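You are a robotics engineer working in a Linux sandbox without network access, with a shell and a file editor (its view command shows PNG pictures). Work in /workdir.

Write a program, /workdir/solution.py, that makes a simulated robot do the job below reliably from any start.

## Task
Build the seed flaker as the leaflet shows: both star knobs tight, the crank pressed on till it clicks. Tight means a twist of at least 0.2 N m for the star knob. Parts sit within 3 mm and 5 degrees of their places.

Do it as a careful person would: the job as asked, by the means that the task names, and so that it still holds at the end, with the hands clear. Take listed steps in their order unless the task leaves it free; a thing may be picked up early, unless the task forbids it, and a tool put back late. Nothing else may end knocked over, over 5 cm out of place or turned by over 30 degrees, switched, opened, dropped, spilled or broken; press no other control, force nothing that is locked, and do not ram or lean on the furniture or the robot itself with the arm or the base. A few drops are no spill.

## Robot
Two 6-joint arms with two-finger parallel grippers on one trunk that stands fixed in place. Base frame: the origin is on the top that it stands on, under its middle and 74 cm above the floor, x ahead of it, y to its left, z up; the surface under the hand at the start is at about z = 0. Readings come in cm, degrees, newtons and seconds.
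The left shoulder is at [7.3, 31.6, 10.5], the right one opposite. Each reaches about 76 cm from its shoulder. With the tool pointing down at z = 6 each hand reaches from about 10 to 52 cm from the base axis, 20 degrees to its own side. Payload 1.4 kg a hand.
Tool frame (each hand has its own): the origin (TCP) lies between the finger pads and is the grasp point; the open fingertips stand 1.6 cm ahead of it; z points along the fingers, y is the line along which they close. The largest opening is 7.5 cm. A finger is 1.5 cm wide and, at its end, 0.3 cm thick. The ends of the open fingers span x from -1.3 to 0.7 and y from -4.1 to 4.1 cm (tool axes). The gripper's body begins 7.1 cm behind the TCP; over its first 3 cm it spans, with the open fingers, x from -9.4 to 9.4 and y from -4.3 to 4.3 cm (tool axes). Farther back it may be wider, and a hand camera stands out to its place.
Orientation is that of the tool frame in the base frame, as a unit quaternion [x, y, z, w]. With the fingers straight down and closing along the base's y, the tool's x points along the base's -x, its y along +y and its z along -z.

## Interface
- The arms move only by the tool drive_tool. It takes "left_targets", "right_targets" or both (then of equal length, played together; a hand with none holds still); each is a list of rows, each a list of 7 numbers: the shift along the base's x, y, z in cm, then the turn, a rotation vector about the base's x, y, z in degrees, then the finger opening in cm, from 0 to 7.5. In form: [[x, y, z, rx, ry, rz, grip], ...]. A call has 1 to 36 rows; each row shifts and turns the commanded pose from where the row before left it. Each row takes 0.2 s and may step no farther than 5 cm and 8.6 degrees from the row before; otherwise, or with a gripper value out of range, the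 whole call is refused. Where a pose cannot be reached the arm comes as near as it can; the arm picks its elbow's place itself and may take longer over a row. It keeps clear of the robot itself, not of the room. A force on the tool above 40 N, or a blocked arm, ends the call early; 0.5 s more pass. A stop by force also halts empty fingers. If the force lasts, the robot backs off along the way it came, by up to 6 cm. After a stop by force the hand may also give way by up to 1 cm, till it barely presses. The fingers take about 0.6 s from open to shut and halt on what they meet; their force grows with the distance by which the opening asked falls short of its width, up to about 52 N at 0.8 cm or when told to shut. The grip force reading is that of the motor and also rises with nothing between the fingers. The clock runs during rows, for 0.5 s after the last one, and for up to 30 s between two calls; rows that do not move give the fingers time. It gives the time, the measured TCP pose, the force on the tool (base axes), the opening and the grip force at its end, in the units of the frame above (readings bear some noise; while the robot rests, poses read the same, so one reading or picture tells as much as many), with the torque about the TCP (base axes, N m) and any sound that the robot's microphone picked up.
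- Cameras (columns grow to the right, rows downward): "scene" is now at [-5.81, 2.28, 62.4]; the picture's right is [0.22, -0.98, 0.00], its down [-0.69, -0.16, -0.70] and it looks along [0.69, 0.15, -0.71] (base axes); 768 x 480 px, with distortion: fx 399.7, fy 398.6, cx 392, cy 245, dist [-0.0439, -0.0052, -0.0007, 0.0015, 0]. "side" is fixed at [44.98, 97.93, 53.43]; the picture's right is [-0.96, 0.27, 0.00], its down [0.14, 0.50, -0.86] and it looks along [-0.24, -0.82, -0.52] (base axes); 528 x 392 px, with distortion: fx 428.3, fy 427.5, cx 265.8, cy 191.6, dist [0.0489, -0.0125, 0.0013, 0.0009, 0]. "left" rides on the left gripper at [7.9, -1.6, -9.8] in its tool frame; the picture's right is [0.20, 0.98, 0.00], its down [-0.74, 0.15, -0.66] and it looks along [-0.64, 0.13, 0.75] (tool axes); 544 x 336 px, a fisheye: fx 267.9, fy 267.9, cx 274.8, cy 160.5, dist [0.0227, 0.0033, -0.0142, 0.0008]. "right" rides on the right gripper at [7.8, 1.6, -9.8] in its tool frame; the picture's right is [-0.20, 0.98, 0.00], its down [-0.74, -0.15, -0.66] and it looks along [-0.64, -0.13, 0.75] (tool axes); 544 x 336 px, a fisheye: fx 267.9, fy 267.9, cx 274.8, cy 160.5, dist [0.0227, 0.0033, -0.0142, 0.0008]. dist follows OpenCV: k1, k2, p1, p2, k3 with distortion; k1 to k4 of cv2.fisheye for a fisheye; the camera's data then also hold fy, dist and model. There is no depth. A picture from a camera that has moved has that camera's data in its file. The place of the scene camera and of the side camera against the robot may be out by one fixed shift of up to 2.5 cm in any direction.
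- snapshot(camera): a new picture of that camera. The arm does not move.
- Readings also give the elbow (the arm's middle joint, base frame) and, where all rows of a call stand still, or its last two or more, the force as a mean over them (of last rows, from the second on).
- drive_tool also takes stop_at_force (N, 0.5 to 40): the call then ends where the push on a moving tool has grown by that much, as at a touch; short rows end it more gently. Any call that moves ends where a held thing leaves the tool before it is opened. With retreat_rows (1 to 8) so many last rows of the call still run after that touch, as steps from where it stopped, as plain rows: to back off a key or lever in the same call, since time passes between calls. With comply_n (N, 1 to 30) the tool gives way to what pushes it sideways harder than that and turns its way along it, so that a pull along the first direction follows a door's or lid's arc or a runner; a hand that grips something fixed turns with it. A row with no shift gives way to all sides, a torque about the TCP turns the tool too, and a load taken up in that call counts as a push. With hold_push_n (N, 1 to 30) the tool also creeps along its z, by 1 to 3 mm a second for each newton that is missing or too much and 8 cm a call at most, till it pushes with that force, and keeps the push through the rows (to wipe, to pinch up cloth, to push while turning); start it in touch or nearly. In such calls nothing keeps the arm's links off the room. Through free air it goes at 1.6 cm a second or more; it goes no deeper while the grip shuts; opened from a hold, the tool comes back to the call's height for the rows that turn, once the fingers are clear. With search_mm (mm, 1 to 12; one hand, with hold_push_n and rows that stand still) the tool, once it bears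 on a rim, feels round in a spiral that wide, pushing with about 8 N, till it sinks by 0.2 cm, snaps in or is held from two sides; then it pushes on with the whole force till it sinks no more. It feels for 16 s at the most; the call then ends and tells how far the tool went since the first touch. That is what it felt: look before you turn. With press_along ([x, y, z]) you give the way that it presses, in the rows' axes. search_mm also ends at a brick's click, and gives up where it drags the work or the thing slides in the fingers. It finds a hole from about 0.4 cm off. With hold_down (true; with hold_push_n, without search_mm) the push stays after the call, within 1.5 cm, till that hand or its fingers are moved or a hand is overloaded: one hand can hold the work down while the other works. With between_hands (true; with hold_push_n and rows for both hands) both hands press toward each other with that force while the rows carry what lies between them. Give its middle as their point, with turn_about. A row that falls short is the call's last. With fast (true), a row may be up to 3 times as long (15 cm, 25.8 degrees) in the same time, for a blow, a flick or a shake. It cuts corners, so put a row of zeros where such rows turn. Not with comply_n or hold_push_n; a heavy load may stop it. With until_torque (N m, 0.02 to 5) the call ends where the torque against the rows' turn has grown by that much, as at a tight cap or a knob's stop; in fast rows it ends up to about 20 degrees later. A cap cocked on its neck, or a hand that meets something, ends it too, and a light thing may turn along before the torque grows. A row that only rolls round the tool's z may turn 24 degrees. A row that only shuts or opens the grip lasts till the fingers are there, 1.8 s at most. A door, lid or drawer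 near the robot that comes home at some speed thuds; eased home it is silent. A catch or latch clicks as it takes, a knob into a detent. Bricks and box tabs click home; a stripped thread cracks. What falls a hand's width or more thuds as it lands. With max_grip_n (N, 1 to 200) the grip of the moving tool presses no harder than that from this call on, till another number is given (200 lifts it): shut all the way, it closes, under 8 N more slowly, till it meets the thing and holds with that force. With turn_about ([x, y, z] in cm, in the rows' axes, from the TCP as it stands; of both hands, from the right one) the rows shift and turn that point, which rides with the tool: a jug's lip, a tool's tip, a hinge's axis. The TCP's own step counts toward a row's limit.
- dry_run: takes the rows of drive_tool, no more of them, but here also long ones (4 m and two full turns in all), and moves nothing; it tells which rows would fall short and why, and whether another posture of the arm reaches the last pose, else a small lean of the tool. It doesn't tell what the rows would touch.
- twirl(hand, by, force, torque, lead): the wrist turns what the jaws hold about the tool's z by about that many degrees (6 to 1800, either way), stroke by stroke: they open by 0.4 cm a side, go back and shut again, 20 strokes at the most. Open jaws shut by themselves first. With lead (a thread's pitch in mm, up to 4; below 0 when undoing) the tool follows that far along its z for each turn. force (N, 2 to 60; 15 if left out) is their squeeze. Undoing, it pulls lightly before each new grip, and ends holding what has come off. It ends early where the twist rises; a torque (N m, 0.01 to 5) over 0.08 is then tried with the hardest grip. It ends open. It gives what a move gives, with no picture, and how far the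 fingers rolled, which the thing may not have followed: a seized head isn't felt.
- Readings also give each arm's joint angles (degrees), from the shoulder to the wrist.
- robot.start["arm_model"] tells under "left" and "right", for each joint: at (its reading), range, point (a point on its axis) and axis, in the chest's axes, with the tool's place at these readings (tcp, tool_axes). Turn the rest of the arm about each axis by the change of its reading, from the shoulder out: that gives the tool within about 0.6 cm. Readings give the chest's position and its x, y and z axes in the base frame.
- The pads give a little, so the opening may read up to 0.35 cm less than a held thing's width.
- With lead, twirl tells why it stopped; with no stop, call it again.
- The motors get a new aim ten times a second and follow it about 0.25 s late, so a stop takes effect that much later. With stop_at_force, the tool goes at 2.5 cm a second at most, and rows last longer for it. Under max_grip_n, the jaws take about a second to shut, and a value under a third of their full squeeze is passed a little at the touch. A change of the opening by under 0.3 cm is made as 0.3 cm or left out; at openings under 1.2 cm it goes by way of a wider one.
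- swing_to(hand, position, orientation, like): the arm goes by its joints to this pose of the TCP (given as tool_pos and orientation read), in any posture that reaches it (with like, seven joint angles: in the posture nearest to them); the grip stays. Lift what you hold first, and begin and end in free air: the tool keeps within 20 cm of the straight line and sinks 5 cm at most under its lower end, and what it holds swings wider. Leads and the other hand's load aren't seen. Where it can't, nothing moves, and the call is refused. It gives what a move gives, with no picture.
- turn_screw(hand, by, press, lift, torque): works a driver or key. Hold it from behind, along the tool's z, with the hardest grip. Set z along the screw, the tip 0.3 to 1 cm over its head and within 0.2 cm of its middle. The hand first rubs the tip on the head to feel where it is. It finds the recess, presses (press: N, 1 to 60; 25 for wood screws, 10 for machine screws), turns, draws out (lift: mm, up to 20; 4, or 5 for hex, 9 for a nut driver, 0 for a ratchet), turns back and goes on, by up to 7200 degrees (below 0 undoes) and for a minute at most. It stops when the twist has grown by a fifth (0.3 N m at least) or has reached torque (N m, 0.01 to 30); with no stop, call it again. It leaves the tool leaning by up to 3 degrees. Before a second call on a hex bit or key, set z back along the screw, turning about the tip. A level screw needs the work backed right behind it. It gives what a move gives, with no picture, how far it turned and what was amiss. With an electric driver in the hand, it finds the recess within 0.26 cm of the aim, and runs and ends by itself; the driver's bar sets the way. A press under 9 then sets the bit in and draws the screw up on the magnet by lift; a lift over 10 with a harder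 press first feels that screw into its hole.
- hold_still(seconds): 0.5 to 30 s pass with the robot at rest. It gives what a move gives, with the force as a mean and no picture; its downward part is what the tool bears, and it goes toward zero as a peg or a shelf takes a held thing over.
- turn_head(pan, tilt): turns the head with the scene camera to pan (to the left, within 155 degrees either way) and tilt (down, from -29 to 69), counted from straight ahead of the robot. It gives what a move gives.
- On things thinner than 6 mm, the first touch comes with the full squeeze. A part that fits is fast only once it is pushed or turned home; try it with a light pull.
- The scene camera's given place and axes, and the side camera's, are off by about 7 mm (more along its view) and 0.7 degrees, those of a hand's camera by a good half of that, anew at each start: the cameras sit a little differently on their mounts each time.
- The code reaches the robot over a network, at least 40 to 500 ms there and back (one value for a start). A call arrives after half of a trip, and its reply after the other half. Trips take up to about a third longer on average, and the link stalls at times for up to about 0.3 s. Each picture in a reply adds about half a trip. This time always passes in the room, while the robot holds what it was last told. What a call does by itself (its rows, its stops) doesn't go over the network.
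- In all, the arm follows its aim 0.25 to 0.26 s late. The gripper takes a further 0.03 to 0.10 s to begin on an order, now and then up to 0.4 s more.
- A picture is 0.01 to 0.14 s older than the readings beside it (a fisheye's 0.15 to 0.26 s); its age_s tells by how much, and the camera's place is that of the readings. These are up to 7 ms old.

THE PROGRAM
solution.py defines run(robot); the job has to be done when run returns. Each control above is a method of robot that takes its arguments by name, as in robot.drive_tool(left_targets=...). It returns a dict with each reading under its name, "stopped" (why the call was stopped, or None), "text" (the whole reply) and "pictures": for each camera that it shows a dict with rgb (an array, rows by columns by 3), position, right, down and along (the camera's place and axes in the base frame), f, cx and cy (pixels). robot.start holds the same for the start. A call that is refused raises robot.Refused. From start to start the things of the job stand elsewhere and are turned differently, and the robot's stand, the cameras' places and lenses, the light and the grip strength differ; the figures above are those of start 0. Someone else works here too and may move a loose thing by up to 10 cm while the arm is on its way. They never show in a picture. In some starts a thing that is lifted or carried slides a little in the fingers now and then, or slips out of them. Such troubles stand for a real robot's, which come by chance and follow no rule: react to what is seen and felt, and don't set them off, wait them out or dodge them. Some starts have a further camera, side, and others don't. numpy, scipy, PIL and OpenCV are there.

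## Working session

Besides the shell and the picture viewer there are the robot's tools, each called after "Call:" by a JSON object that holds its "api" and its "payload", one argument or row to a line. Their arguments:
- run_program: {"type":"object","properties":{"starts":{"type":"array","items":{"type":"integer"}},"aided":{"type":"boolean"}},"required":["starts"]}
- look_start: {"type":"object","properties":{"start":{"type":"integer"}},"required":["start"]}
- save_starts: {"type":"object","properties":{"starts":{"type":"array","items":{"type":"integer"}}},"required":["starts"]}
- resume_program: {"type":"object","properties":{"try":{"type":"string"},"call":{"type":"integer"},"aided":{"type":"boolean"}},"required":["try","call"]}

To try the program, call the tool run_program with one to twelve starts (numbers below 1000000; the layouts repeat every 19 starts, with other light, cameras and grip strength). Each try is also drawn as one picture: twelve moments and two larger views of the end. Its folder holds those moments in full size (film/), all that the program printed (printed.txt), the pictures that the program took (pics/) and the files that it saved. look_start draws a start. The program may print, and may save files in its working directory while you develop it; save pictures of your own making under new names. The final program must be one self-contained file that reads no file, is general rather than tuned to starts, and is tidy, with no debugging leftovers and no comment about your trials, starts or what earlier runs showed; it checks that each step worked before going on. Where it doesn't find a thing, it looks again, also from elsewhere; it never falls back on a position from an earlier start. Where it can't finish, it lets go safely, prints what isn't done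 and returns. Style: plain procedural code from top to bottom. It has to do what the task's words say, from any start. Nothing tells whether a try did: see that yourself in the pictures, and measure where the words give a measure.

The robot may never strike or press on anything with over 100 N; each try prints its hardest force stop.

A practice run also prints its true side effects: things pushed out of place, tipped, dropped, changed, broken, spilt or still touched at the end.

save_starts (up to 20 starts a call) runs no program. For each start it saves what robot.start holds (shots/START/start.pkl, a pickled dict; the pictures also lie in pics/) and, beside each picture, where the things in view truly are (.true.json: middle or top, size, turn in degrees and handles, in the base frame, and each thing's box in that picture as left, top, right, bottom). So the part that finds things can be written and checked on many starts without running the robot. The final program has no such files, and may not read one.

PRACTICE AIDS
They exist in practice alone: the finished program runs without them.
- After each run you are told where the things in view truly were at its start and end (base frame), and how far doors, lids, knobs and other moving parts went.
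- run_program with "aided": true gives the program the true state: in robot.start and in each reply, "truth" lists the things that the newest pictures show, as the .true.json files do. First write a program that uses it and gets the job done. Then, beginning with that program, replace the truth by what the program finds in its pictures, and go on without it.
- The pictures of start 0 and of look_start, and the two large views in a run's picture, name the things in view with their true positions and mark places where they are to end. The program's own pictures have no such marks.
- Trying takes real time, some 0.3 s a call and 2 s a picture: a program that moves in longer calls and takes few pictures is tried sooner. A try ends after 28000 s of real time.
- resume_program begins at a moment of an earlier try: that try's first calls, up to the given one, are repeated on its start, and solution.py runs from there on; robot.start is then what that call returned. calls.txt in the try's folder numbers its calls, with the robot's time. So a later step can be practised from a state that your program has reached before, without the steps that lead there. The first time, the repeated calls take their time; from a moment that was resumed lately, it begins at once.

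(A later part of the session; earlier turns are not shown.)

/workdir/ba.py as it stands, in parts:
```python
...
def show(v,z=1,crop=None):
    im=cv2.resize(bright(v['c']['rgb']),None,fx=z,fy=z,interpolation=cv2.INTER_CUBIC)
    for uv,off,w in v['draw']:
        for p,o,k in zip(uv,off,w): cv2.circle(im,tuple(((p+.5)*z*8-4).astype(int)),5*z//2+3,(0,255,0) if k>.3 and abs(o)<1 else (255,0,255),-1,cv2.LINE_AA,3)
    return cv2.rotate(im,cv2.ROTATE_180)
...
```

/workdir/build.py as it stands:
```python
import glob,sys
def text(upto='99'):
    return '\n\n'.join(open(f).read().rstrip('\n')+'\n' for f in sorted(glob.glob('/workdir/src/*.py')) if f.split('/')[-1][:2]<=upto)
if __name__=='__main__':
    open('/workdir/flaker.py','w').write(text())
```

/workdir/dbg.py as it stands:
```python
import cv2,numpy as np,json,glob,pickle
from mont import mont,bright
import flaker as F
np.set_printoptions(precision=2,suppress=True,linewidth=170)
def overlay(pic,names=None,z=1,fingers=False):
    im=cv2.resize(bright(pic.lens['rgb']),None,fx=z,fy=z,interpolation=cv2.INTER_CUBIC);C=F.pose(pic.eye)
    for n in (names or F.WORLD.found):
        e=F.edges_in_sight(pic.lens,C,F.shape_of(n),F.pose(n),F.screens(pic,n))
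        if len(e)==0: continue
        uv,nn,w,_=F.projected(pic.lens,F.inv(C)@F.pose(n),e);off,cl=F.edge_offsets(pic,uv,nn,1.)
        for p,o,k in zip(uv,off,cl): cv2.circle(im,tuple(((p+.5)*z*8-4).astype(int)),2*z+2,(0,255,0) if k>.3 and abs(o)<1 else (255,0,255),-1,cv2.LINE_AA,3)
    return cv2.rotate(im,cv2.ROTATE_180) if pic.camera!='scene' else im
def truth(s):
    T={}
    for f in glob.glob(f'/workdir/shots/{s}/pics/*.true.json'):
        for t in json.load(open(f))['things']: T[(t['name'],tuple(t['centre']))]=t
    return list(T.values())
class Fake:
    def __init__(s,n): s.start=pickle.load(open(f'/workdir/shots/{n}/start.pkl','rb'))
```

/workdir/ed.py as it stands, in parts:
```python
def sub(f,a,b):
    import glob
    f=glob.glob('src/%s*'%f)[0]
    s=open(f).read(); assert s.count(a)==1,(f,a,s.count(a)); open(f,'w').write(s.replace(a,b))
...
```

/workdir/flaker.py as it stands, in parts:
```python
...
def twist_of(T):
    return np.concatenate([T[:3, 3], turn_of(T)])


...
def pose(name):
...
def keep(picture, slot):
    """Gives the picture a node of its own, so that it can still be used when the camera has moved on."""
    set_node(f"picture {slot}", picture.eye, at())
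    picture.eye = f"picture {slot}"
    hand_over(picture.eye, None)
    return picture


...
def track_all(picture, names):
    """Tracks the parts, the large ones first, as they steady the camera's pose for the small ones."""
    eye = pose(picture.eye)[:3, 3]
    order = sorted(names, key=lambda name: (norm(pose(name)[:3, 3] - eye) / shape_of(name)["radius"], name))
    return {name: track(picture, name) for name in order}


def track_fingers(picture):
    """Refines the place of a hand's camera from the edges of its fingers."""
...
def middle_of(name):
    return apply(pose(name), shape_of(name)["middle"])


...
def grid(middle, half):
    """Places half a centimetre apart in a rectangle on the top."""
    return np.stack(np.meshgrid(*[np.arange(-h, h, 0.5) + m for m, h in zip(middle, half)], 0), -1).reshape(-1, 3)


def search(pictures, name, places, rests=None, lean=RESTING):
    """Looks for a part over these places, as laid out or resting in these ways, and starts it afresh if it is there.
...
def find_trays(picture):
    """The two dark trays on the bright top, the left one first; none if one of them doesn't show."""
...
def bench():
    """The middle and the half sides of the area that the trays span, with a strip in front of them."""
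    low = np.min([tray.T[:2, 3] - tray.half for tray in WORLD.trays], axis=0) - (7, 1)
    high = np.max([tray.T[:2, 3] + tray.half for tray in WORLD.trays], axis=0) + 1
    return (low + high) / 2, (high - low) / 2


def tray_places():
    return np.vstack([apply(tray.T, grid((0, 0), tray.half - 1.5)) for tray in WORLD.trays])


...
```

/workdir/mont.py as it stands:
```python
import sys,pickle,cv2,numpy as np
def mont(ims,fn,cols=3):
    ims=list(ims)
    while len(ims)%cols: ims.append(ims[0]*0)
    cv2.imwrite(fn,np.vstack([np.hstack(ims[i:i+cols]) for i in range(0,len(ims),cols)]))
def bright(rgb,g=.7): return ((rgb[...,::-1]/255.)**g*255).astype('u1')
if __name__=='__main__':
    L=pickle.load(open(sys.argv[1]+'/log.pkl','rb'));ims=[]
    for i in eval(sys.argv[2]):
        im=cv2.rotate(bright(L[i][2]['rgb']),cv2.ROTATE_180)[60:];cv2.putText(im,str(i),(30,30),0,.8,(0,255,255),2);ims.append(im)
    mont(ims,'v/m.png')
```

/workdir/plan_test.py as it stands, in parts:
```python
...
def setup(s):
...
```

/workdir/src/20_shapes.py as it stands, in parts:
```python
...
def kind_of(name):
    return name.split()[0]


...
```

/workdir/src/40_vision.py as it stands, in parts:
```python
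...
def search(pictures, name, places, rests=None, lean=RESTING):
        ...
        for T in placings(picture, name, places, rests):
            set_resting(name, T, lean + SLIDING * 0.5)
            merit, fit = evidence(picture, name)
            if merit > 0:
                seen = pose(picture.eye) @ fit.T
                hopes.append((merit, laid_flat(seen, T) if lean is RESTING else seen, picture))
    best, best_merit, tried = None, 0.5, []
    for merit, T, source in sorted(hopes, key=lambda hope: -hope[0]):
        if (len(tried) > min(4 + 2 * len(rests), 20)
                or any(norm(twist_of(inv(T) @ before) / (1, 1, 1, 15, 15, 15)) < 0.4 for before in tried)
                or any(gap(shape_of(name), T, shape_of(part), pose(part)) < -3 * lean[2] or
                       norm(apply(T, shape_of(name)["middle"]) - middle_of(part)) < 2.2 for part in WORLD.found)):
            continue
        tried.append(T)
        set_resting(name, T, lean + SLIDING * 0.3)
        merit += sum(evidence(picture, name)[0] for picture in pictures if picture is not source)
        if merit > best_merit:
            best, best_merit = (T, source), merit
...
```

View /workdir/v/show.jpg

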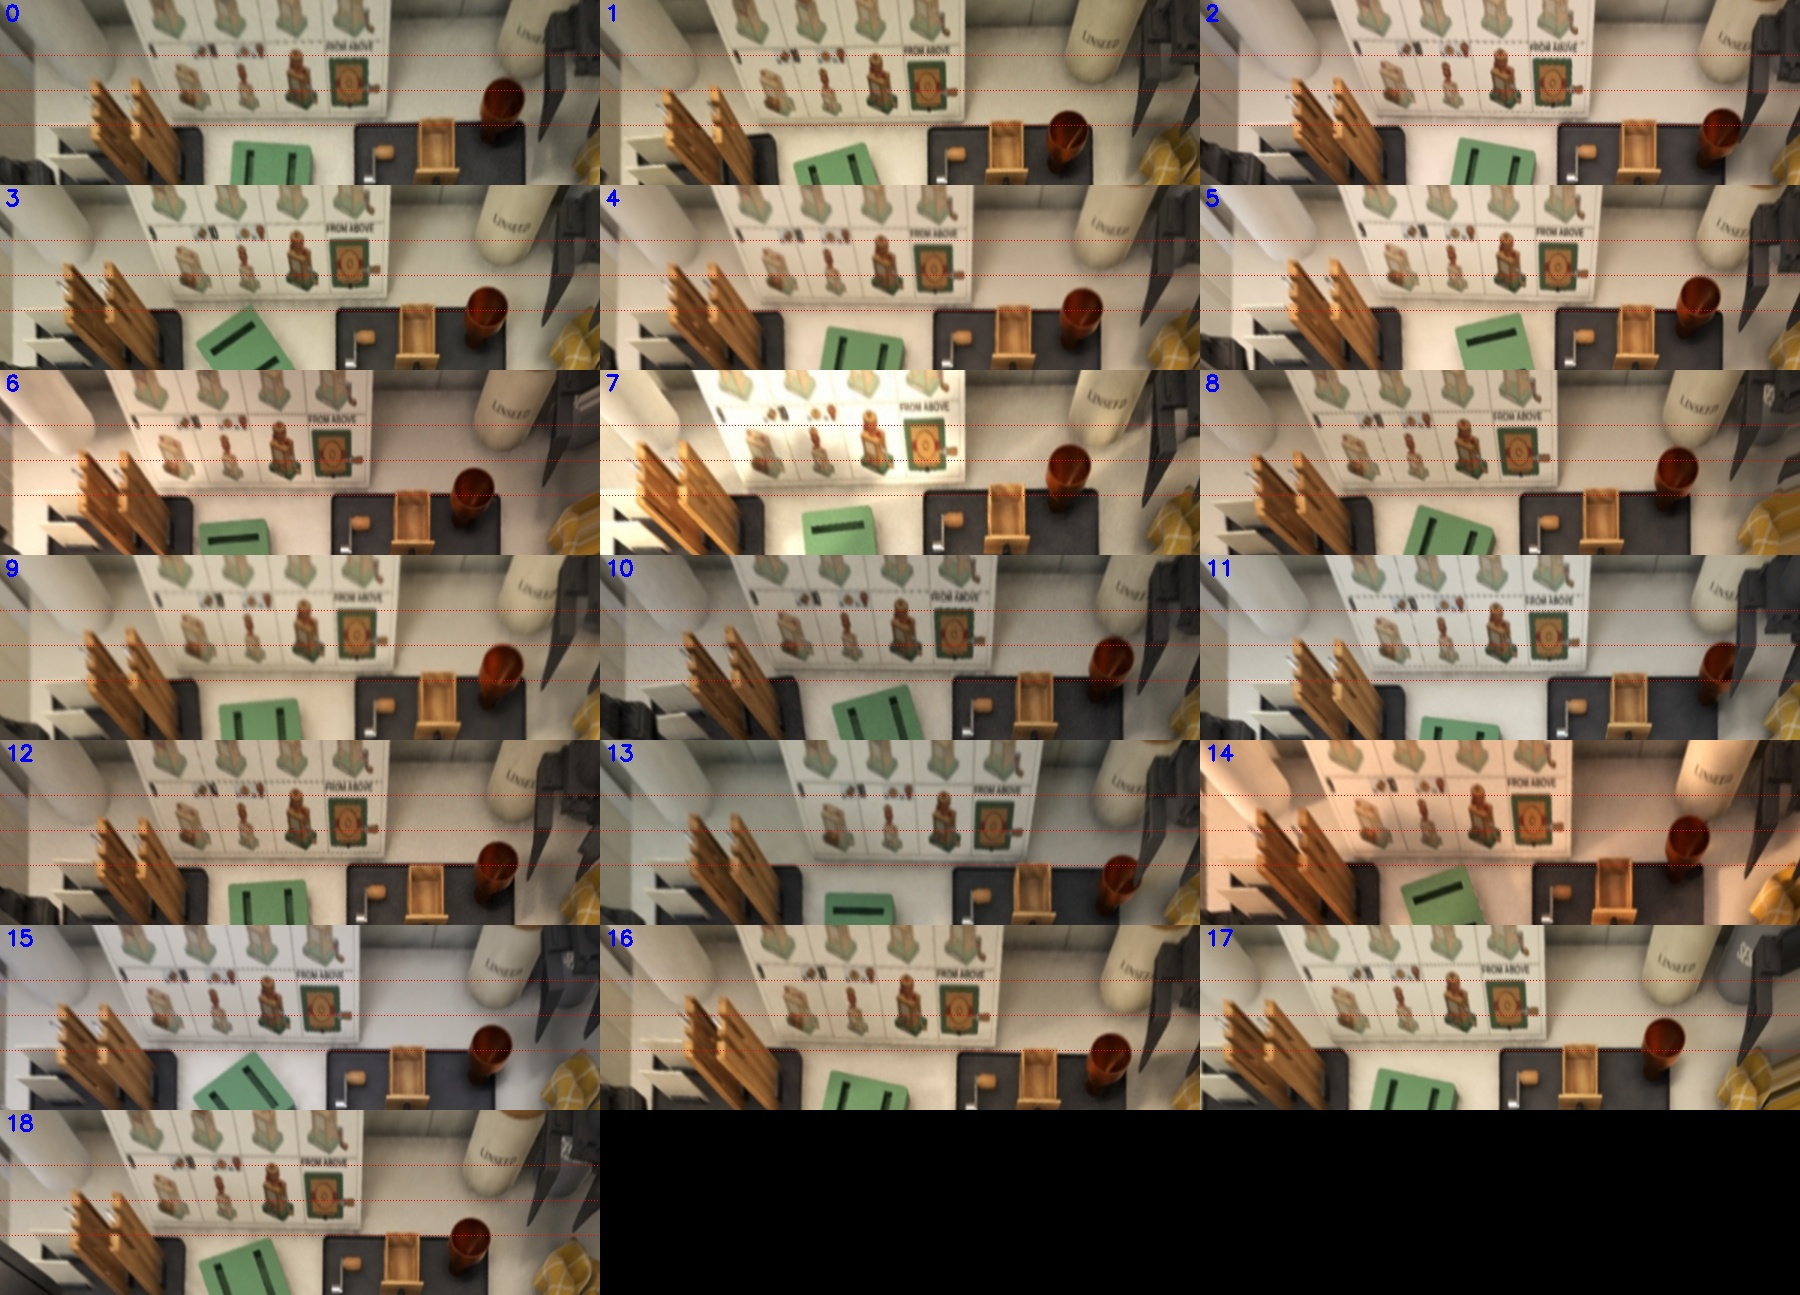

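```bash
cd /workdir; cat > t26.py <<'E'
import sys,harness,flaker as F,numpy as np,pickle,glob,re,time,cv2,plan_test as PT
cv2.setNumThreads(1)
def truth(s):
    PT.setup(s%19);return {n:F.middle_of(n) for n in F.WORLD.found}
def load(run):
    last=int([l for l in open(run+'/log.txt') if ' label ' in l][0].split()[0])
    fs=[f for f in sorted(glob.glob(run+'/st/*.pkl')) if int(f[-8:-4])<=last]
    ps=[harness.load(F,f) for f in fs]
    scene=[p for p in ps if p.camera=='scene'][-1];pics=[p for p in ps if p.camera!='scene']
    for i,p in enumerate(pics[:-1]): p.eye=f'picture {i}'
    F.track_fingers(pics[-1]);F.track_all(pics[-1],F.WORLD.found);F.keep(pics[-1],len(pics)-1)
    votes=eval(re.search(r'\{.*\}',[l for l in open(run+'/log.txt') if ' label ' in l][0])[0])
    F.WORLD.trays=F.find_trays(scene) or F.WORLD.trays
    F.WORLD.found-={n for n in F.PARTS if votes[n]<=0}
    return scene,pics
def judge(T,merits):
    out=[];off=np.median([F.middle_of(n)-T[n] for n in('top','lid','hopper','long roller','short roller') if n in F.WORLD.found and n in T],axis=0)
    for n in F.PARTS:
        if n not in F.WORLD.found: out.append(n+' MISSING');continue
        if F.kind_of(n) in('knob','crank'): continue
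        d=min([F.norm((F.middle_of(n)-off-T[m])[:2]) for m in T if F.kind_of(m)==F.kind_of(n) or ('roller' in n and 'roller' in m)],default=0)
        if d>2.2: out.append('%s WRONG %.0f m%.1f'%(n,d,merits.get(n,0)))
    return out
if __name__=='__main__':
    runs=[r for r in sorted(glob.glob('runs/0[34][0-9]_start*')) if r[5:8] in('039','041','042','044') and glob.glob(r+'/st/0004.pkl')]
    for run in runs[int(sys.argv[1])::2]:
        s=int(run.split('start')[1]);T=truth(s);scene,pics=load(run);t=time.process_time();merits={}
        for n in F.PARTS:
            if n not in F.WORLD.found: merits[n]=F.search(pics+[scene],n,F.grid(*F.bench()) if n=='foot' else F.tray_places())
        print(run[5:],'%.0fs'%(time.process_time()-t),judge(T,merits),' '.join('%s%.1f'%(n[:2],m) for n,m in merits.items()),flush=True)
E
export OMP_NUM_THREADS=1 OPENBLAS_NUM_THREADS=1; (python3 t26.py 0 > v/a0.txt 2>&1 & python3 t26.py 1 > v/a1.txt 2>&1; wait); sort v/a0.txt v/a1.txt; grep -n "^PARTS" -A3 src/*.py; grep -n "laid_out\|slants" src/20_shapes.py
```

```text
042_start35 39s ['panel 2 MISSING'] si9.0 si6.6 bl3.7 bl2.7 bl3.0 bl2.6 lo7.6 sh6.0 cr5.6 pa2.8 pa0.0
042_start36 41s ['block 4 MISSING', 'panel 2 MISSING'] si7.6 si6.8 bl2.0 bl2.1 bl0.5 bl0.0 lo5.6 sh5.1 cr4.9 pa1.4 pa0.0
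042_start37 46s [] si7.8 si7.3 bl2.7 bl2.7 bl2.4 bl2.5 lo4.4 sh3.7 cr4.7 pa2.2 pa1.9
042_start38 61s ['block 2 MISSING', 'block 4 MISSING'] si11.2 si8.1 to5.1 bl2.0 bl0.0 bl1.4 bl0.0 lo3.2 sh3.9 cr5.3 pa3.4 pa2.1
044_start45 40s [] si12.3 si6.0 bl3.3 bl3.3 bl2.6 bl1.9 lo6.6 sh4.9 cr4.7 pa2.2 pa0.7
044_start46 32s [] si7.9 si8.8 bl4.6 bl3.7 bl2.8 bl2.5 lo3.3 sh4.3 cr5.8 pa3.4 pa3.2
044_start47 39s ['side 2 MISSING'] si5.3 si0.0 bl3.8 bl3.2 bl3.0 bl2.9 lo4.1 sh5.6 cr5.7 pa2.3 pa2.2
044_start48 39s [] si7.1 si5.2 bl3.4 bl2.9 bl2.9 bl2.5 lo5.9 sh5.3 cr5.4 pa3.4 pa1.8
044_start49 51s [] si8.7 si9.4 bl3.9 bl3.7 bl3.2 bl2.8 lo5.8 sh4.1 cr4.4 pa3.3 pa3.9
044_start50 34s [] si7.2 si7.1 bl3.3 lo5.0 sh3.7 cr5.0 pa3.2 pa2.5
044_start51 40s ['side 1 MISSING', 'side 2 MISSING', 'panel 2 MISSING'] si0.0 si0.0 bl2.6 bl2.3 bl2.2 bl2.1 lo4.9 sh4.6 cr5.5 pa0.9 pa0.0
044_start53 29s [] si7.0 si6.0 bl2.6 bl2.3 lo4.8 sh4.3 cr5.5 pa4.0 pa2.4
src/20_shapes.py:262:PARTS = ("foot", "knob 1", "knob 2", "hopper", "side 1", "side 2", "top", "drawer", "lid", "block 1", "block 2",
src/20_shapes.py-263-         "block 3", "block 4", "long roller", "short roller", "crank", "panel 1", "panel 2")
src/20_shapes.py-264-
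src/20_shapes.py-265-
100:    slants = [turned(x=tilt) @ at(yaw=yaw) for tilt in range(18, 170, 24)
102:    rests, slants = ([at(*-apply(R, middle)[:2], -apply(R, points)[:, 2].min()) @ R for R in turns]
103:                     for turns in ([turned(*turn) for turn in [(0, 0), *tumbles]], slants))
107:                 tints=[tints[i] for i in kept], rests=rests, laid_out=rests[:1] + [at(z=rack)] * bool(rack),
108:                 slants=slants, period=period)
```

```bash
cd /workdir; ls runs/041_start25 runs/041_start29 | head; ls runs/041_start29/st | head -3; sed -n 88,110p src/20_shapes.py; df -h /workdir | tail -1; cat > t27.py <<'E'
from t26 import *
import dbg
run=sorted(glob.glob(f'runs/{sys.argv[1]}*'),key=len)[0];s=int(run.split('start')[1]);T=truth(s);scene,pics=load(run)
ims=[cv2.rotate(dbg.bright(p.lens['rgb']),cv2.ROTATE_180) for p in pics[:4]]
cv2.imwrite('v/show.jpg',cv2.resize(np.vstack([np.hstack(ims[:2]),np.hstack(ims[2:])]),None,fx=1.5,fy=1.5))
E
python3 t27.py 042_start38
```

```text
runs/041_start25:
calls.txt
ck_block_1.pkl
ck_block_2.pkl
ck_block_3.pkl
ck_block_4.pkl
ck_clear_away.pkl
ck_crank.pkl
ck_drawer.pkl
ck_hopper.pkl
        touching = (np.abs(solid @ planes[:, :3].T + planes[:, 3]) < 0.01).astype(int)
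        for i, j in zip(*np.nonzero(np.triu(touching @ touching.T >= 2, 1))):
            if norm(solid[i] - solid[j]) > 1.2:
                points.append(line(solid[i], solid[j], 0.7)[:, :3])
        points.append(solid)
        inner = (solid + (solid.mean(0) - solid) * 0.4)[::max(1, len(solid) // 7)]
        spots += list(inner)
        tints += [colour] * len(inner)
    points = distinct(np.vstack(points), 0.25)
    middle = (points.min(0) + points.max(0)) / 2
    kept = [i for i, tint in enumerate(tints) if tint]
    kept = kept[::1 + len(kept) // 32]
    slants = [turned(x=tilt) @ at(yaw=yaw) for tilt in range(18, 170, 24)
              for yaw in np.linspace(0, period, int(period * np.sin(tilt * RAD) / 30) + 1, endpoint=False)]
    rests, slants = ([at(*-apply(R, middle)[:2], -apply(R, points)[:, 2].min()) @ R for R in turns]
                     for turns in ([turned(*turn) for turn in [(0, 0), *tumbles]], slants))
    shape.update(edges=np.vstack(shape["edges"]), planes=np.vstack(faces), points=points,
                 starts=np.cumsum([0] + [len(f) for f in faces[:-1]]), middle=middle,
                 radius=norm(points - middle, axis=1).max(), spots=np.array(spots)[kept],
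                 tints=[tints[i] for i in kept], rests=rests, laid_out=rests[:1] + [at(z=rack)] * bool(rack),
                 slants=slants, period=period)
    return shape

/dev/vda        252G   11G   71G  14% /ls: cannot access 'runs/041_start29/st': No such file or directory
```

View /workdir/v/show.jpg

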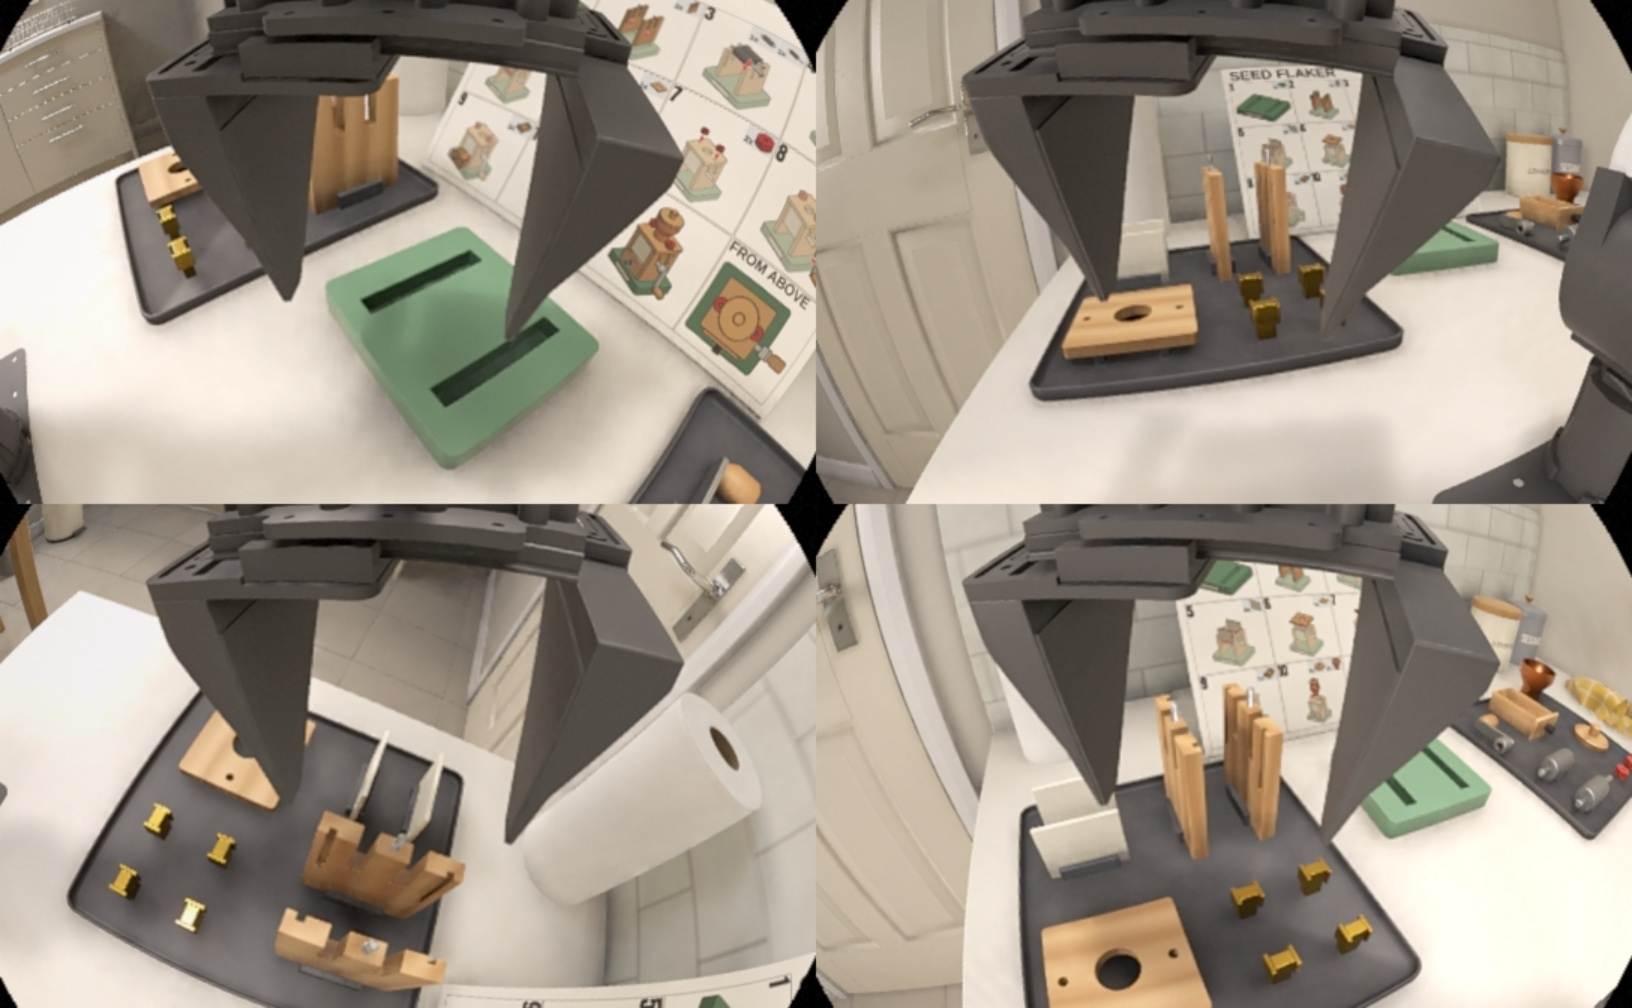

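```bash
cd /workdir; cat > t28.py <<'E'
from t26 import *
run=sorted(glob.glob(f'runs/{sys.argv[1]}*'),key=len)[0];s=int(run.split('start')[1]);T=truth(s);scene,pics=load(run);want=sys.argv[2]
print({n:T[n][:2] for n in T if F.kind_of(n)==F.kind_of(want)})
ev=F.evidence
def evidence(p,name):
    m,f=ev(p,name)
    if name==want: print('   ',p.eye,F.twist_of(F.pose(name))[[0,1,5]],'-' if f is None else 'm%.2f q%.2f c%.2f s%.0f a%.0f'%(m,f.quality,f.colour,f.surprise,f.amount)) if f is not None else 0
    return m,f
F.evidence=evidence
for n in F.PARTS:
    if n not in F.WORLD.found:
        m=F.search(pics+[scene],n,F.tray_places());print(n,m,F.twist_of(F.pose(n))[[0,1,5]])
    if n==want: break
E
python3 t28.py 042_start38 "block 2" | cut -c1-150
```

```text
{'block 2': array([27., 44.]), 'block 3': array([33. , 38.2]), 'block 1': array([33., 44.]), 'block 4': array([27. , 38.2])}
side 1 11.209057831126755 [45.22 37.72 89.32]
side 2 8.127369455532236 [ 45.28  44.25 -90.86]
top 5.12755192581575 [31.11 53.41 89.61]
block 1 1.9733607442088328 [27.51 37.05 87.29]
    picture 0 [ 27.5   42.7  102.86] m-0.14 q0.65 c0.49 s3 a12
    picture 0 [27.5  42.7  77.14] m0.32 q0.64 c0.77 s1 a12
    picture 0 [ 27.5   44.2  102.86] m-0.27 q0.64 c0.44 s5 a13
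    picture 0 [27.5  44.2  77.14] m-0.22 q0.63 c0.48 s4 a13
    picture 0 [27.5 45.2  0. ] m-1.17 q0.51 c0.25 s1 a16
    picture 0 [27.5  44.2  25.71] m-0.87 q0.49 c0.40 s1 a15
    picture 0 [28.   44.2  51.43] m-1.41 q0.42 c0.30 s2 a16
    picture 0 [ 27.5   45.7  128.57] m-1.02 q0.45 c0.44 s0 a16
    picture 1 [ 33.    42.7  154.29] m0.23 q0.58 c0.86 s0 a18
    picture 1 [ 33.5   36.7  154.29] m0.33 q0.60 c0.82 s1 a18
    picture 1 [27.  43.2  0. ] m-0.34 q0.45 c0.98 s1 a23
    picture 1 [33.  43.2  0. ] m0.27 q0.59 c0.91 s1 a18
    picture 1 [ 33.    37.2  102.86] m0.01 q0.60 c0.64 s1 a15
    picture 1 [33.   42.7  25.71] m0.03 q0.56 c0.75 s1 a18
    picture 1 [ 33.5   36.7  128.57] m-0.19 q0.48 c0.78 s1 a13
    picture 1 [27.5  43.2  25.71] m0.03 q0.53 c0.84 s1 a20
    picture 2 [33.5  42.7  77.14] m0.94 q0.77 c0.80 s4 a16
    picture 2 [ 33.5   42.7  102.86] m0.83 q0.76 c0.83 s5 a15
    picture 2 [27.5  42.7  77.14] m0.24 q0.71 c0.58 s3 a13
    picture 2 [ 27.5   42.7  102.86] m0.18 q0.68 c0.61 s3 a14
    picture 2 [27.5 42.7  0. ] m-0.77 q0.49 c0.45 s1 a14
    picture 2 [ 27.5   42.7  154.29] m-0.95 q0.40 c0.47 s0 a11
    picture 2 [33.   42.7  25.71] m-1.05 q0.36 c0.53 s0 a13
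    picture 2 [33.5 42.7  0. ] m-0.76 q0.52 c0.39 s0 a13
    picture 3 [ 27.5   42.7  102.86] m0.32 q0.61 c0.87 s5 a20
    picture 3 [27.5  42.7  77.14] m0.12 q0.56 c0.78 s0 a18
    picture 3 [ 33.5   42.7  102.86] m0.32 q0.61 c0.84 s4 a18
    picture 3 [33.5  42.7  77.14] m0.20 q0.57 c0.80 s1 a17
    picture 3 [33.5 43.2  0. ] m-0.67 q0.45 c0.64 s0 a19
    picture 3 [33.5 37.2  0. ] m-0.87 q0.44 c0.57 s0 a19
    picture 3 [ 33.5   37.2  154.29] m-0.63 q0.44 c0.67 s1 a19
    picture 3 [33.5  37.2  25.71] m-0.65 q0.42 c0.69 s0 a18
    picture 5 [33.5  39.7  77.14] m-0.40 q0.60 c0.30 s0 a6
    picture 5 [33.5  41.2  77.14] m0.07 q0.68 c0.54 s0 a5
    picture 5 [33.  41.2  0. ] m-0.04 q0.70 c0.41 s0 a6
    picture 5 [ 33.    41.7  102.86] m-0.37 q0.62 c0.29 s0 a6
    picture 5 [33.   40.7  25.71] m-0.27 q0.67 c0.30 s0 a6
    picture 5 [ 33.5   41.7  128.57] m-0.50 q0.50 c0.42 s0 a6
    picture 5 [ 33.5   41.2  154.29] m-0.45 q0.59 c0.30 s0 a6
    picture 5 [33.5  41.7  51.43] m-0.47 q0.57 c0.34 s1 a6
    picture 6 [33.   35.7  77.14] m0.47 q0.68 c0.90 s1 a9
    picture 6 [33.   35.7  51.43] m0.31 q0.62 c0.87 s1 a10
    picture 6 [32.5  35.2  25.71] m0.34 q0.63 c0.81 s2 a11
    picture 6 [33.5  36.7  77.14] m0.62 q0.73 c0.85 s0 a9
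    picture 6 [ 32.5   35.7  102.86] m0.48 q0.68 c0.82 s1 a10
    picture 6 [33.  35.7  0. ] m0.19 q0.68 c0.60 s1 a9
    picture 6 [ 32.5   35.7  154.29] m0.06 q0.63 c0.63 s1 a8
    picture 6 [32.   34.2  77.14] m-0.42 q0.47 c0.63 s2 a9
    scene eye [27.5  43.2  77.14] m0.04 q0.55 c0.76 s0 a8
    scene eye [33.5  42.7  77.14] m-0.03 q0.58 c0.66 s0 a8
    scene eye [33.5 42.7  0. ] m-0.27 q0.56 c0.51 s0 a7
    scene eye [ 33.5   42.7  102.86] m-0.08 q0.62 c0.55 s0 a7
    scene eye [33.5  42.7  25.71] m-0.42 q0.49 c0.57 s1 a8
    scene eye [27.5 42.7  0. ] m-0.30 q0.56 c0.49 s0 a7
    scene eye [ 33.5   36.7  102.86] m-0.13 q0.62 c0.50 s0 a7
    scene eye [27.5  42.7  25.71] m-0.41 q0.54 c0.48 s1 a8
    picture 0 [33.6  42.76 84.89] m-0.90 q0.42 c0.12 s1 a4
    picture 1 [33.6  42.76 84.89] m-0.02 q0.61 c0.62 s1 a14
    picture 3 [33.6  42.76 84.89] m0.61 q0.66 c0.83 s1 a19
    picture 5 [33.6  42.76 84.89] m-0.36 q0.61 c0.31 s0 a5
    scene eye [33.6  42.76 84.89] m0.08 q0.62 c0.67 s0 a6
    picture 0 [33.59 42.77 94.32] m-1.10 q0.40 c0.09 s1 a5
    picture 1 [33.59 42.77 94.32] m-0.16 q0.55 c0.66 s1 a12
    picture 3 [33.59 42.77 94.32] m0.67 q0.68 c0.84 s1 a19
    picture 5 [33.59 42.77 94.32] m-0.62 q0.57 c0.21 s0 a6
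    scene eye [33.59 42.77 94.32] m-0.32 q0.53 c0.54 s0 a7
    picture 0 [33.43 36.7  77.78] m-1.05 q0.49 c0.12 s1 a8
    picture 1 [33.43 36.7  77.78] m-0.10 q0.57 c0.65 s1 a13
    picture 2 [33.43 36.7  77.78] m-0.84 q0.65 c0.10 s2 a14
    picture 3 [33.43 36.7  77.78] m0.38 q0.63 c0.79 s2 a17
    picture 5 [33.43 36.7  77.78] m-0.20 q0.68 c0.32 s1 a6
    scene eye [33.43 36.7  77.78] m-0.08 q0.60 c0.59 s0 a7
    picture 0 [ 32.82  36.05 100.99] m-1.71 q0.34 c0.05 s3 a9
    picture 1 [ 32.82  36.05 100.99] m-0.22 q0.48 c0.72 s0 a8
    picture 2 [ 32.82  36.05 100.99] m-0.91 q0.69 c0.06 s15 a12
    picture 3 [ 32.82  36.05 100.99] m0.22 q0.62 c0.90 s13 a20
    picture 5 [ 32.82  36.05 100.99] m-0.02 q0.73 c0.40 s5 a6
    scene eye [ 32.82  36.05 100.99] m-0.47 q0.51 c0.52 s7 a7
    picture 0 [33.06 36.12 78.12] m-1.99 q0.35 c0.04 s2 a13
    picture 1 [33.06 36.12 78.12] m-0.17 q0.56 c0.69 s9 a13
    picture 2 [33.06 36.12 78.12] m-0.98 q0.65 c0.10 s11 a14
    picture 3 [33.06 36.12 78.12] m0.25 q0.63 c0.79 s10 a17
    picture 5 [33.06 36.12 78.12] m-0.32 q0.65 c0.30 s4 a6
    scene eye [33.06 36.12 78.12] m-0.28 q0.51 c0.62 s3 a7
    picture 0 [32.85 35.82 25.88] m-2.54 q0.17 c0.04 s1 a12
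    picture 1 [32.85 35.82 25.88] m-0.78 q0.40 c0.71 s13 a13
    picture 2 [32.85 35.82 25.88] m-1.78 q0.38 c0.14 s10 a12
    picture 3 [32.85 35.82 25.88] m-1.77 q0.26 c0.50 s3 a18
    picture 5 [32.85 35.82 25.88] m-0.74 q0.58 c0.14 s4 a7
    scene eye [32.85 35.82 25.88] m-0.35 q0.53 c0.57 s3 a9
    picture 0 [ 33.37  36.68 158.02] m-0.88 q0.50 c0.08 s1 a5
    picture 2 [ 33.37  36.68 158.02] m-1.34 q0.52 c0.10 s1 a14
    picture 3 [ 33.37  36.68 158.02] m-0.79 q0.44 c0.65 s7 a19
    picture 5 [ 33.37  36.68 158.02] m-0.77 q0.57 c0.13 s2 a7
    picture 6 [ 33.37  36.68 158.02] m0.24 q0.65 c0.72 s0 a8
    scene eye [ 33.37  36.68 158.02] m-0.44 q0.57 c0.38 s1 a7
block 2 False [ 33.37  36.68 158.02]
```

```bash
cd /workdir; cp -r src frozen/src_c12a; python3 - <<'E'
from ed import sub
sub('src/40_vision.py','''        if (len(tried) > min(4 + 2 * len(rests), 20)
''','''        if (len(tried) > 30
''')
E
cat ed.py; cat full; python3 build.py; export OMP_NUM_THREADS=1 OPENBLAS_NUM_THREADS=1; (python3 t26.py 0 > v/a0.txt 2>&1 & python3 t26.py 1 > v/a1.txt 2>&1; wait); sort v/a0.txt v/a1.txt
```

```text
def sub(f,a,b):
    import glob
    f=glob.glob('src/%s*'%f)[0]
    s=open(f).read(); assert s.count(a)==1,(f,a,s.count(a)); open(f,'w').write(s.replace(a,b))
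def swap(f,a,b,new):
    import glob
    fn=glob.glob(f'/workdir/src/{f}*')[0];s=open(fn).read();i=s.index(a);j=s.index(b,i) if b else len(s)
    open(fn,'w').write(s[:i]+new+s[j:])
#!/bin/bash
# writes the logging full-run wrapper as solution.py, with a frozen copy of the code
cd /workdir; python3 build.py; mkdir -p frozen; rm -rf v/slot*; n=f$(date +%H%M%S); cp flaker.py frozen/$n.py
cat > solution.py <<F
import os;os.environ.setdefault('OMP_NUM_THREADS','1');os.environ.setdefault('OPENBLAS_NUM_THREADS','1')
import sys;sys.path[:0]=['/workdir','/workdir/frozen']
import harness,$n as F
def run(robot): harness.full(robot,F,drops=${1:-False})
F
042_start35 45s ['panel 2 MISSING'] si9.0 si6.6 bl3.7 bl2.7 bl3.0 bl2.6 lo7.6 sh6.0 cr5.6 pa2.8 pa0.0
042_start36 45s ['block 4 MISSING', 'panel 2 MISSING'] si7.6 si6.8 bl2.0 bl2.1 bl0.5 bl0.0 lo5.6 sh5.1 cr4.9 pa1.4 pa0.0
042_start37 40s [] si7.8 si7.3 bl2.7 bl2.7 bl2.4 bl2.5 lo4.4 sh3.7 cr4.7 pa2.2 pa1.9
042_start38 53s ['block 2 MISSING', 'block 4 MISSING'] si11.2 si8.1 to5.1 bl2.0 bl0.0 bl1.4 bl0.0 lo3.2 sh3.9 cr5.3 pa3.4 pa2.1
044_start45 47s [] si12.3 si6.0 bl3.3 bl3.3 bl2.6 bl1.9 lo6.6 sh4.9 cr4.7 pa2.2 pa0.7
044_start46 38s [] si7.9 si8.8 bl4.6 bl3.7 bl2.8 bl2.5 lo3.3 sh4.3 cr5.8 pa3.4 pa3.2
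044_start47 48s ['side 2 MISSING'] si5.3 si0.0 bl3.8 bl3.2 bl3.0 bl2.9 lo4.1 sh5.6 cr5.7 pa2.3 pa2.2
044_start48 43s [] si7.1 si5.2 bl3.4 bl2.9 bl2.9 bl2.5 lo5.9 sh5.3 cr5.4 pa3.4 pa1.8
044_start49 40s [] si8.7 si9.4 bl3.9 bl3.7 bl3.2 bl2.8 lo5.8 sh4.1 cr4.4 pa3.3 pa3.9
044_start50 29s [] si7.2 si7.1 bl3.3 lo5.0 sh3.7 cr5.0 pa3.2 pa2.5
044_start51 34s ['side 1 MISSING', 'side 2 MISSING', 'panel 2 MISSING'] si0.0 si0.0 bl2.6 bl2.3 bl2.2 bl2.1 lo4.9 sh4.6 cr5.5 pa0.9 pa0.0
044_start53 26s [] si7.0 si6.0 bl2.6 bl2.3 lo4.8 sh4.3 cr5.5 pa4.0 pa2.4Traceback (most recent call last):
  File "<stdin>", line 2, in <module>
  File "/workdir/ed.py", line 3, in sub
    f=glob.glob('src/%s*'%f)[0]
      ~~~~~~~~~~~~~~~~~~~~~~^^^
IndexError: list index out of range
```

```bash
cd /workdir; python3 - <<'E'
from ed import sub
sub('40','''        if (len(tried) > min(4 + 2 * len(rests), 20)
''','''        if (len(tried) > 30
''')
E
python3 build.py; export OMP_NUM_THREADS=1 OPENBLAS_NUM_THREADS=1; (python3 t26.py 0 > v/a0.txt 2>&1 & python3 t26.py 1 > v/a1.txt 2>&1; wait); sort v/a0.txt v/a1.txt
```

```text
042_start35 46s ['panel 2 MISSING'] si9.0 si6.5 bl3.7 bl2.8 bl2.6 bl2.6 lo7.0 sh6.3 cr5.5 pa2.9 pa0.0
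042_start36 48s ['block 3 MISSING', 'block 4 MISSING', 'panel 2 MISSING'] si7.6 si6.9 bl1.7 bl2.1 bl0.0 bl0.0 lo5.6 sh5.0 cr4.8 pa1.5 pa0.0
042_start37 40s [] si7.8 si7.3 bl3.0 bl2.6 bl2.5 bl2.5 lo4.5 sh3.9 cr4.8 pa2.3 pa1.7
042_start38 55s ['block 3 MISSING', 'block 4 MISSING'] si11.2 si8.2 to5.1 bl1.7 bl0.7 bl0.0 bl0.0 lo3.4 sh4.0 cr5.3 pa3.4 pa2.1
044_start45 52s [] si12.3 si6.7 bl3.5 bl3.5 bl2.8 bl2.1 lo6.6 sh4.8 cr4.8 pa2.2 pa0.7
044_start46 40s [] si7.9 si8.8 bl4.6 bl3.5 bl2.9 bl2.3 lo3.6 sh4.2 cr5.7 pa3.4 pa3.3
044_start47 44s ['side 2 MISSING'] si5.3 si0.0 bl3.7 bl3.0 bl3.0 bl2.9 lo4.0 sh5.6 cr5.7 pa2.2 pa2.1
044_start48 46s [] si7.1 si5.2 bl3.2 bl2.7 bl2.7 bl2.4 lo5.9 sh5.3 cr5.4 pa3.4 pa1.8
044_start49 50s [] si8.7 si9.5 bl4.0 bl3.7 bl3.5 bl2.7 lo5.7 sh4.1 cr4.5 pa3.7 pa4.0
044_start50 31s [] si7.2 si7.0 bl3.3 lo5.0 sh3.5 cr5.0 pa3.1 pa2.4
044_start51 40s [] si3.8 si2.5 bl2.7 bl2.2 bl2.3 bl2.2 lo5.0 sh4.8 cr5.4 pa1.1 pa0.8
044_start53 28s [] si7.0 si6.0 bl2.7 bl2.3 lo5.0 sh4.3 cr5.5 pa4.0 pa2.4
```

```bash
cd /workdir; export OMP_NUM_THREADS=1 OPENBLAS_NUM_THREADS=1; python3 t28.py 044_start47 "side 2" | cut -c1-150 | awk '!/^ / || / 4[2-5]\.[0-9]* +(3[7-9]|4[0-7])\./' | head -70;  python3 t27.py 044_start47
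```

```text
{'side 2': array([43.9, 39.3]), 'side 1': array([43.5, 45.8])}
side 1 5.329295604514823 [ 42.51  46.18 -86.8 ]
    picture 2 [ 44.65  40.93 -90.  ] m-1.02 q0.54 c0.48 s12 a28
    picture 2 [ 42.65  40.83 -83.08] m-0.74 q0.56 c0.46 s1 a28
    picture 3 [ 42.65  40.83 -90.  ] m-0.56 q0.45 c0.98 s1 a58
    picture 3 [ 43.99  43.9  -48.46] m-0.36 q0.50 c0.80 s7 a56
    picture 3 [  42.47   44.32 -117.69] m-1.10 q0.38 c0.93 s1 a59
    picture 3 [ 44.09  41.9  145.38] m-0.89 q0.37 c0.93 s1 a35
    scene eye [ 43.07  42.35 -55.38] m0.13 q0.55 c0.98 s0 a20
    scene eye [ 44.54  42.93 138.46] m0.02 q0.52 c0.98 s0 a20
    scene eye [ 42.6   41.83 124.62] m0.07 q0.54 c0.98 s0 a17
    scene eye [ 43.59  41.88 131.54] m0.09 q0.54 c0.98 s0 a20
    picture 0 [ 43.31  42.4  -56.59] m-0.47 q0.38 c0.96 s0 a11
    picture 1 [ 43.31  42.4  -56.59] m0.03 q0.63 c0.65 s7 a11
    picture 2 [ 43.31  42.4  -56.59] m-3.26 q0.29 c0.31 s1 a46
    picture 3 [ 43.31  42.4  -56.59] m-1.17 q0.37 c0.93 s11 a37
    picture 4 [ 43.31  42.4  -56.59] m-1.72 q0.01 c0.20 s0 a4
    picture 0 [ 43.78  41.85 132.71] m-0.12 q0.52 c0.72 s0 a7
    picture 1 [ 43.78  41.85 132.71] m-0.27 q0.67 c0.32 s1 a8
    picture 2 [ 43.78  41.85 132.71] m-3.21 q0.30 c0.36 s3 a50
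    picture 3 [ 43.78  41.85 132.71] m-0.53 q0.47 c0.89 s9 a39
    picture 4 [ 43.78  41.85 132.71] m-1.38 q0.00 c0.30 s0 a3
    picture 0 [ 42.52  41.76 123.4 ] m-0.35 q0.43 c0.82 s1 a13
    picture 1 [ 42.52  41.76 123.4 ] m-0.08 q0.68 c0.45 s1 a13
    picture 2 [ 42.52  41.76 123.4 ] m-3.08 q0.30 c0.41 s1 a54
    picture 3 [ 42.52  41.76 123.4 ] m-1.56 q0.31 c0.98 s3 a48
    picture 4 [ 42.52  41.76 123.4 ] m-1.69 q0.10 c0.15 s0 a5
side 2 False [ 42.52  41.76 123.4 ]
```

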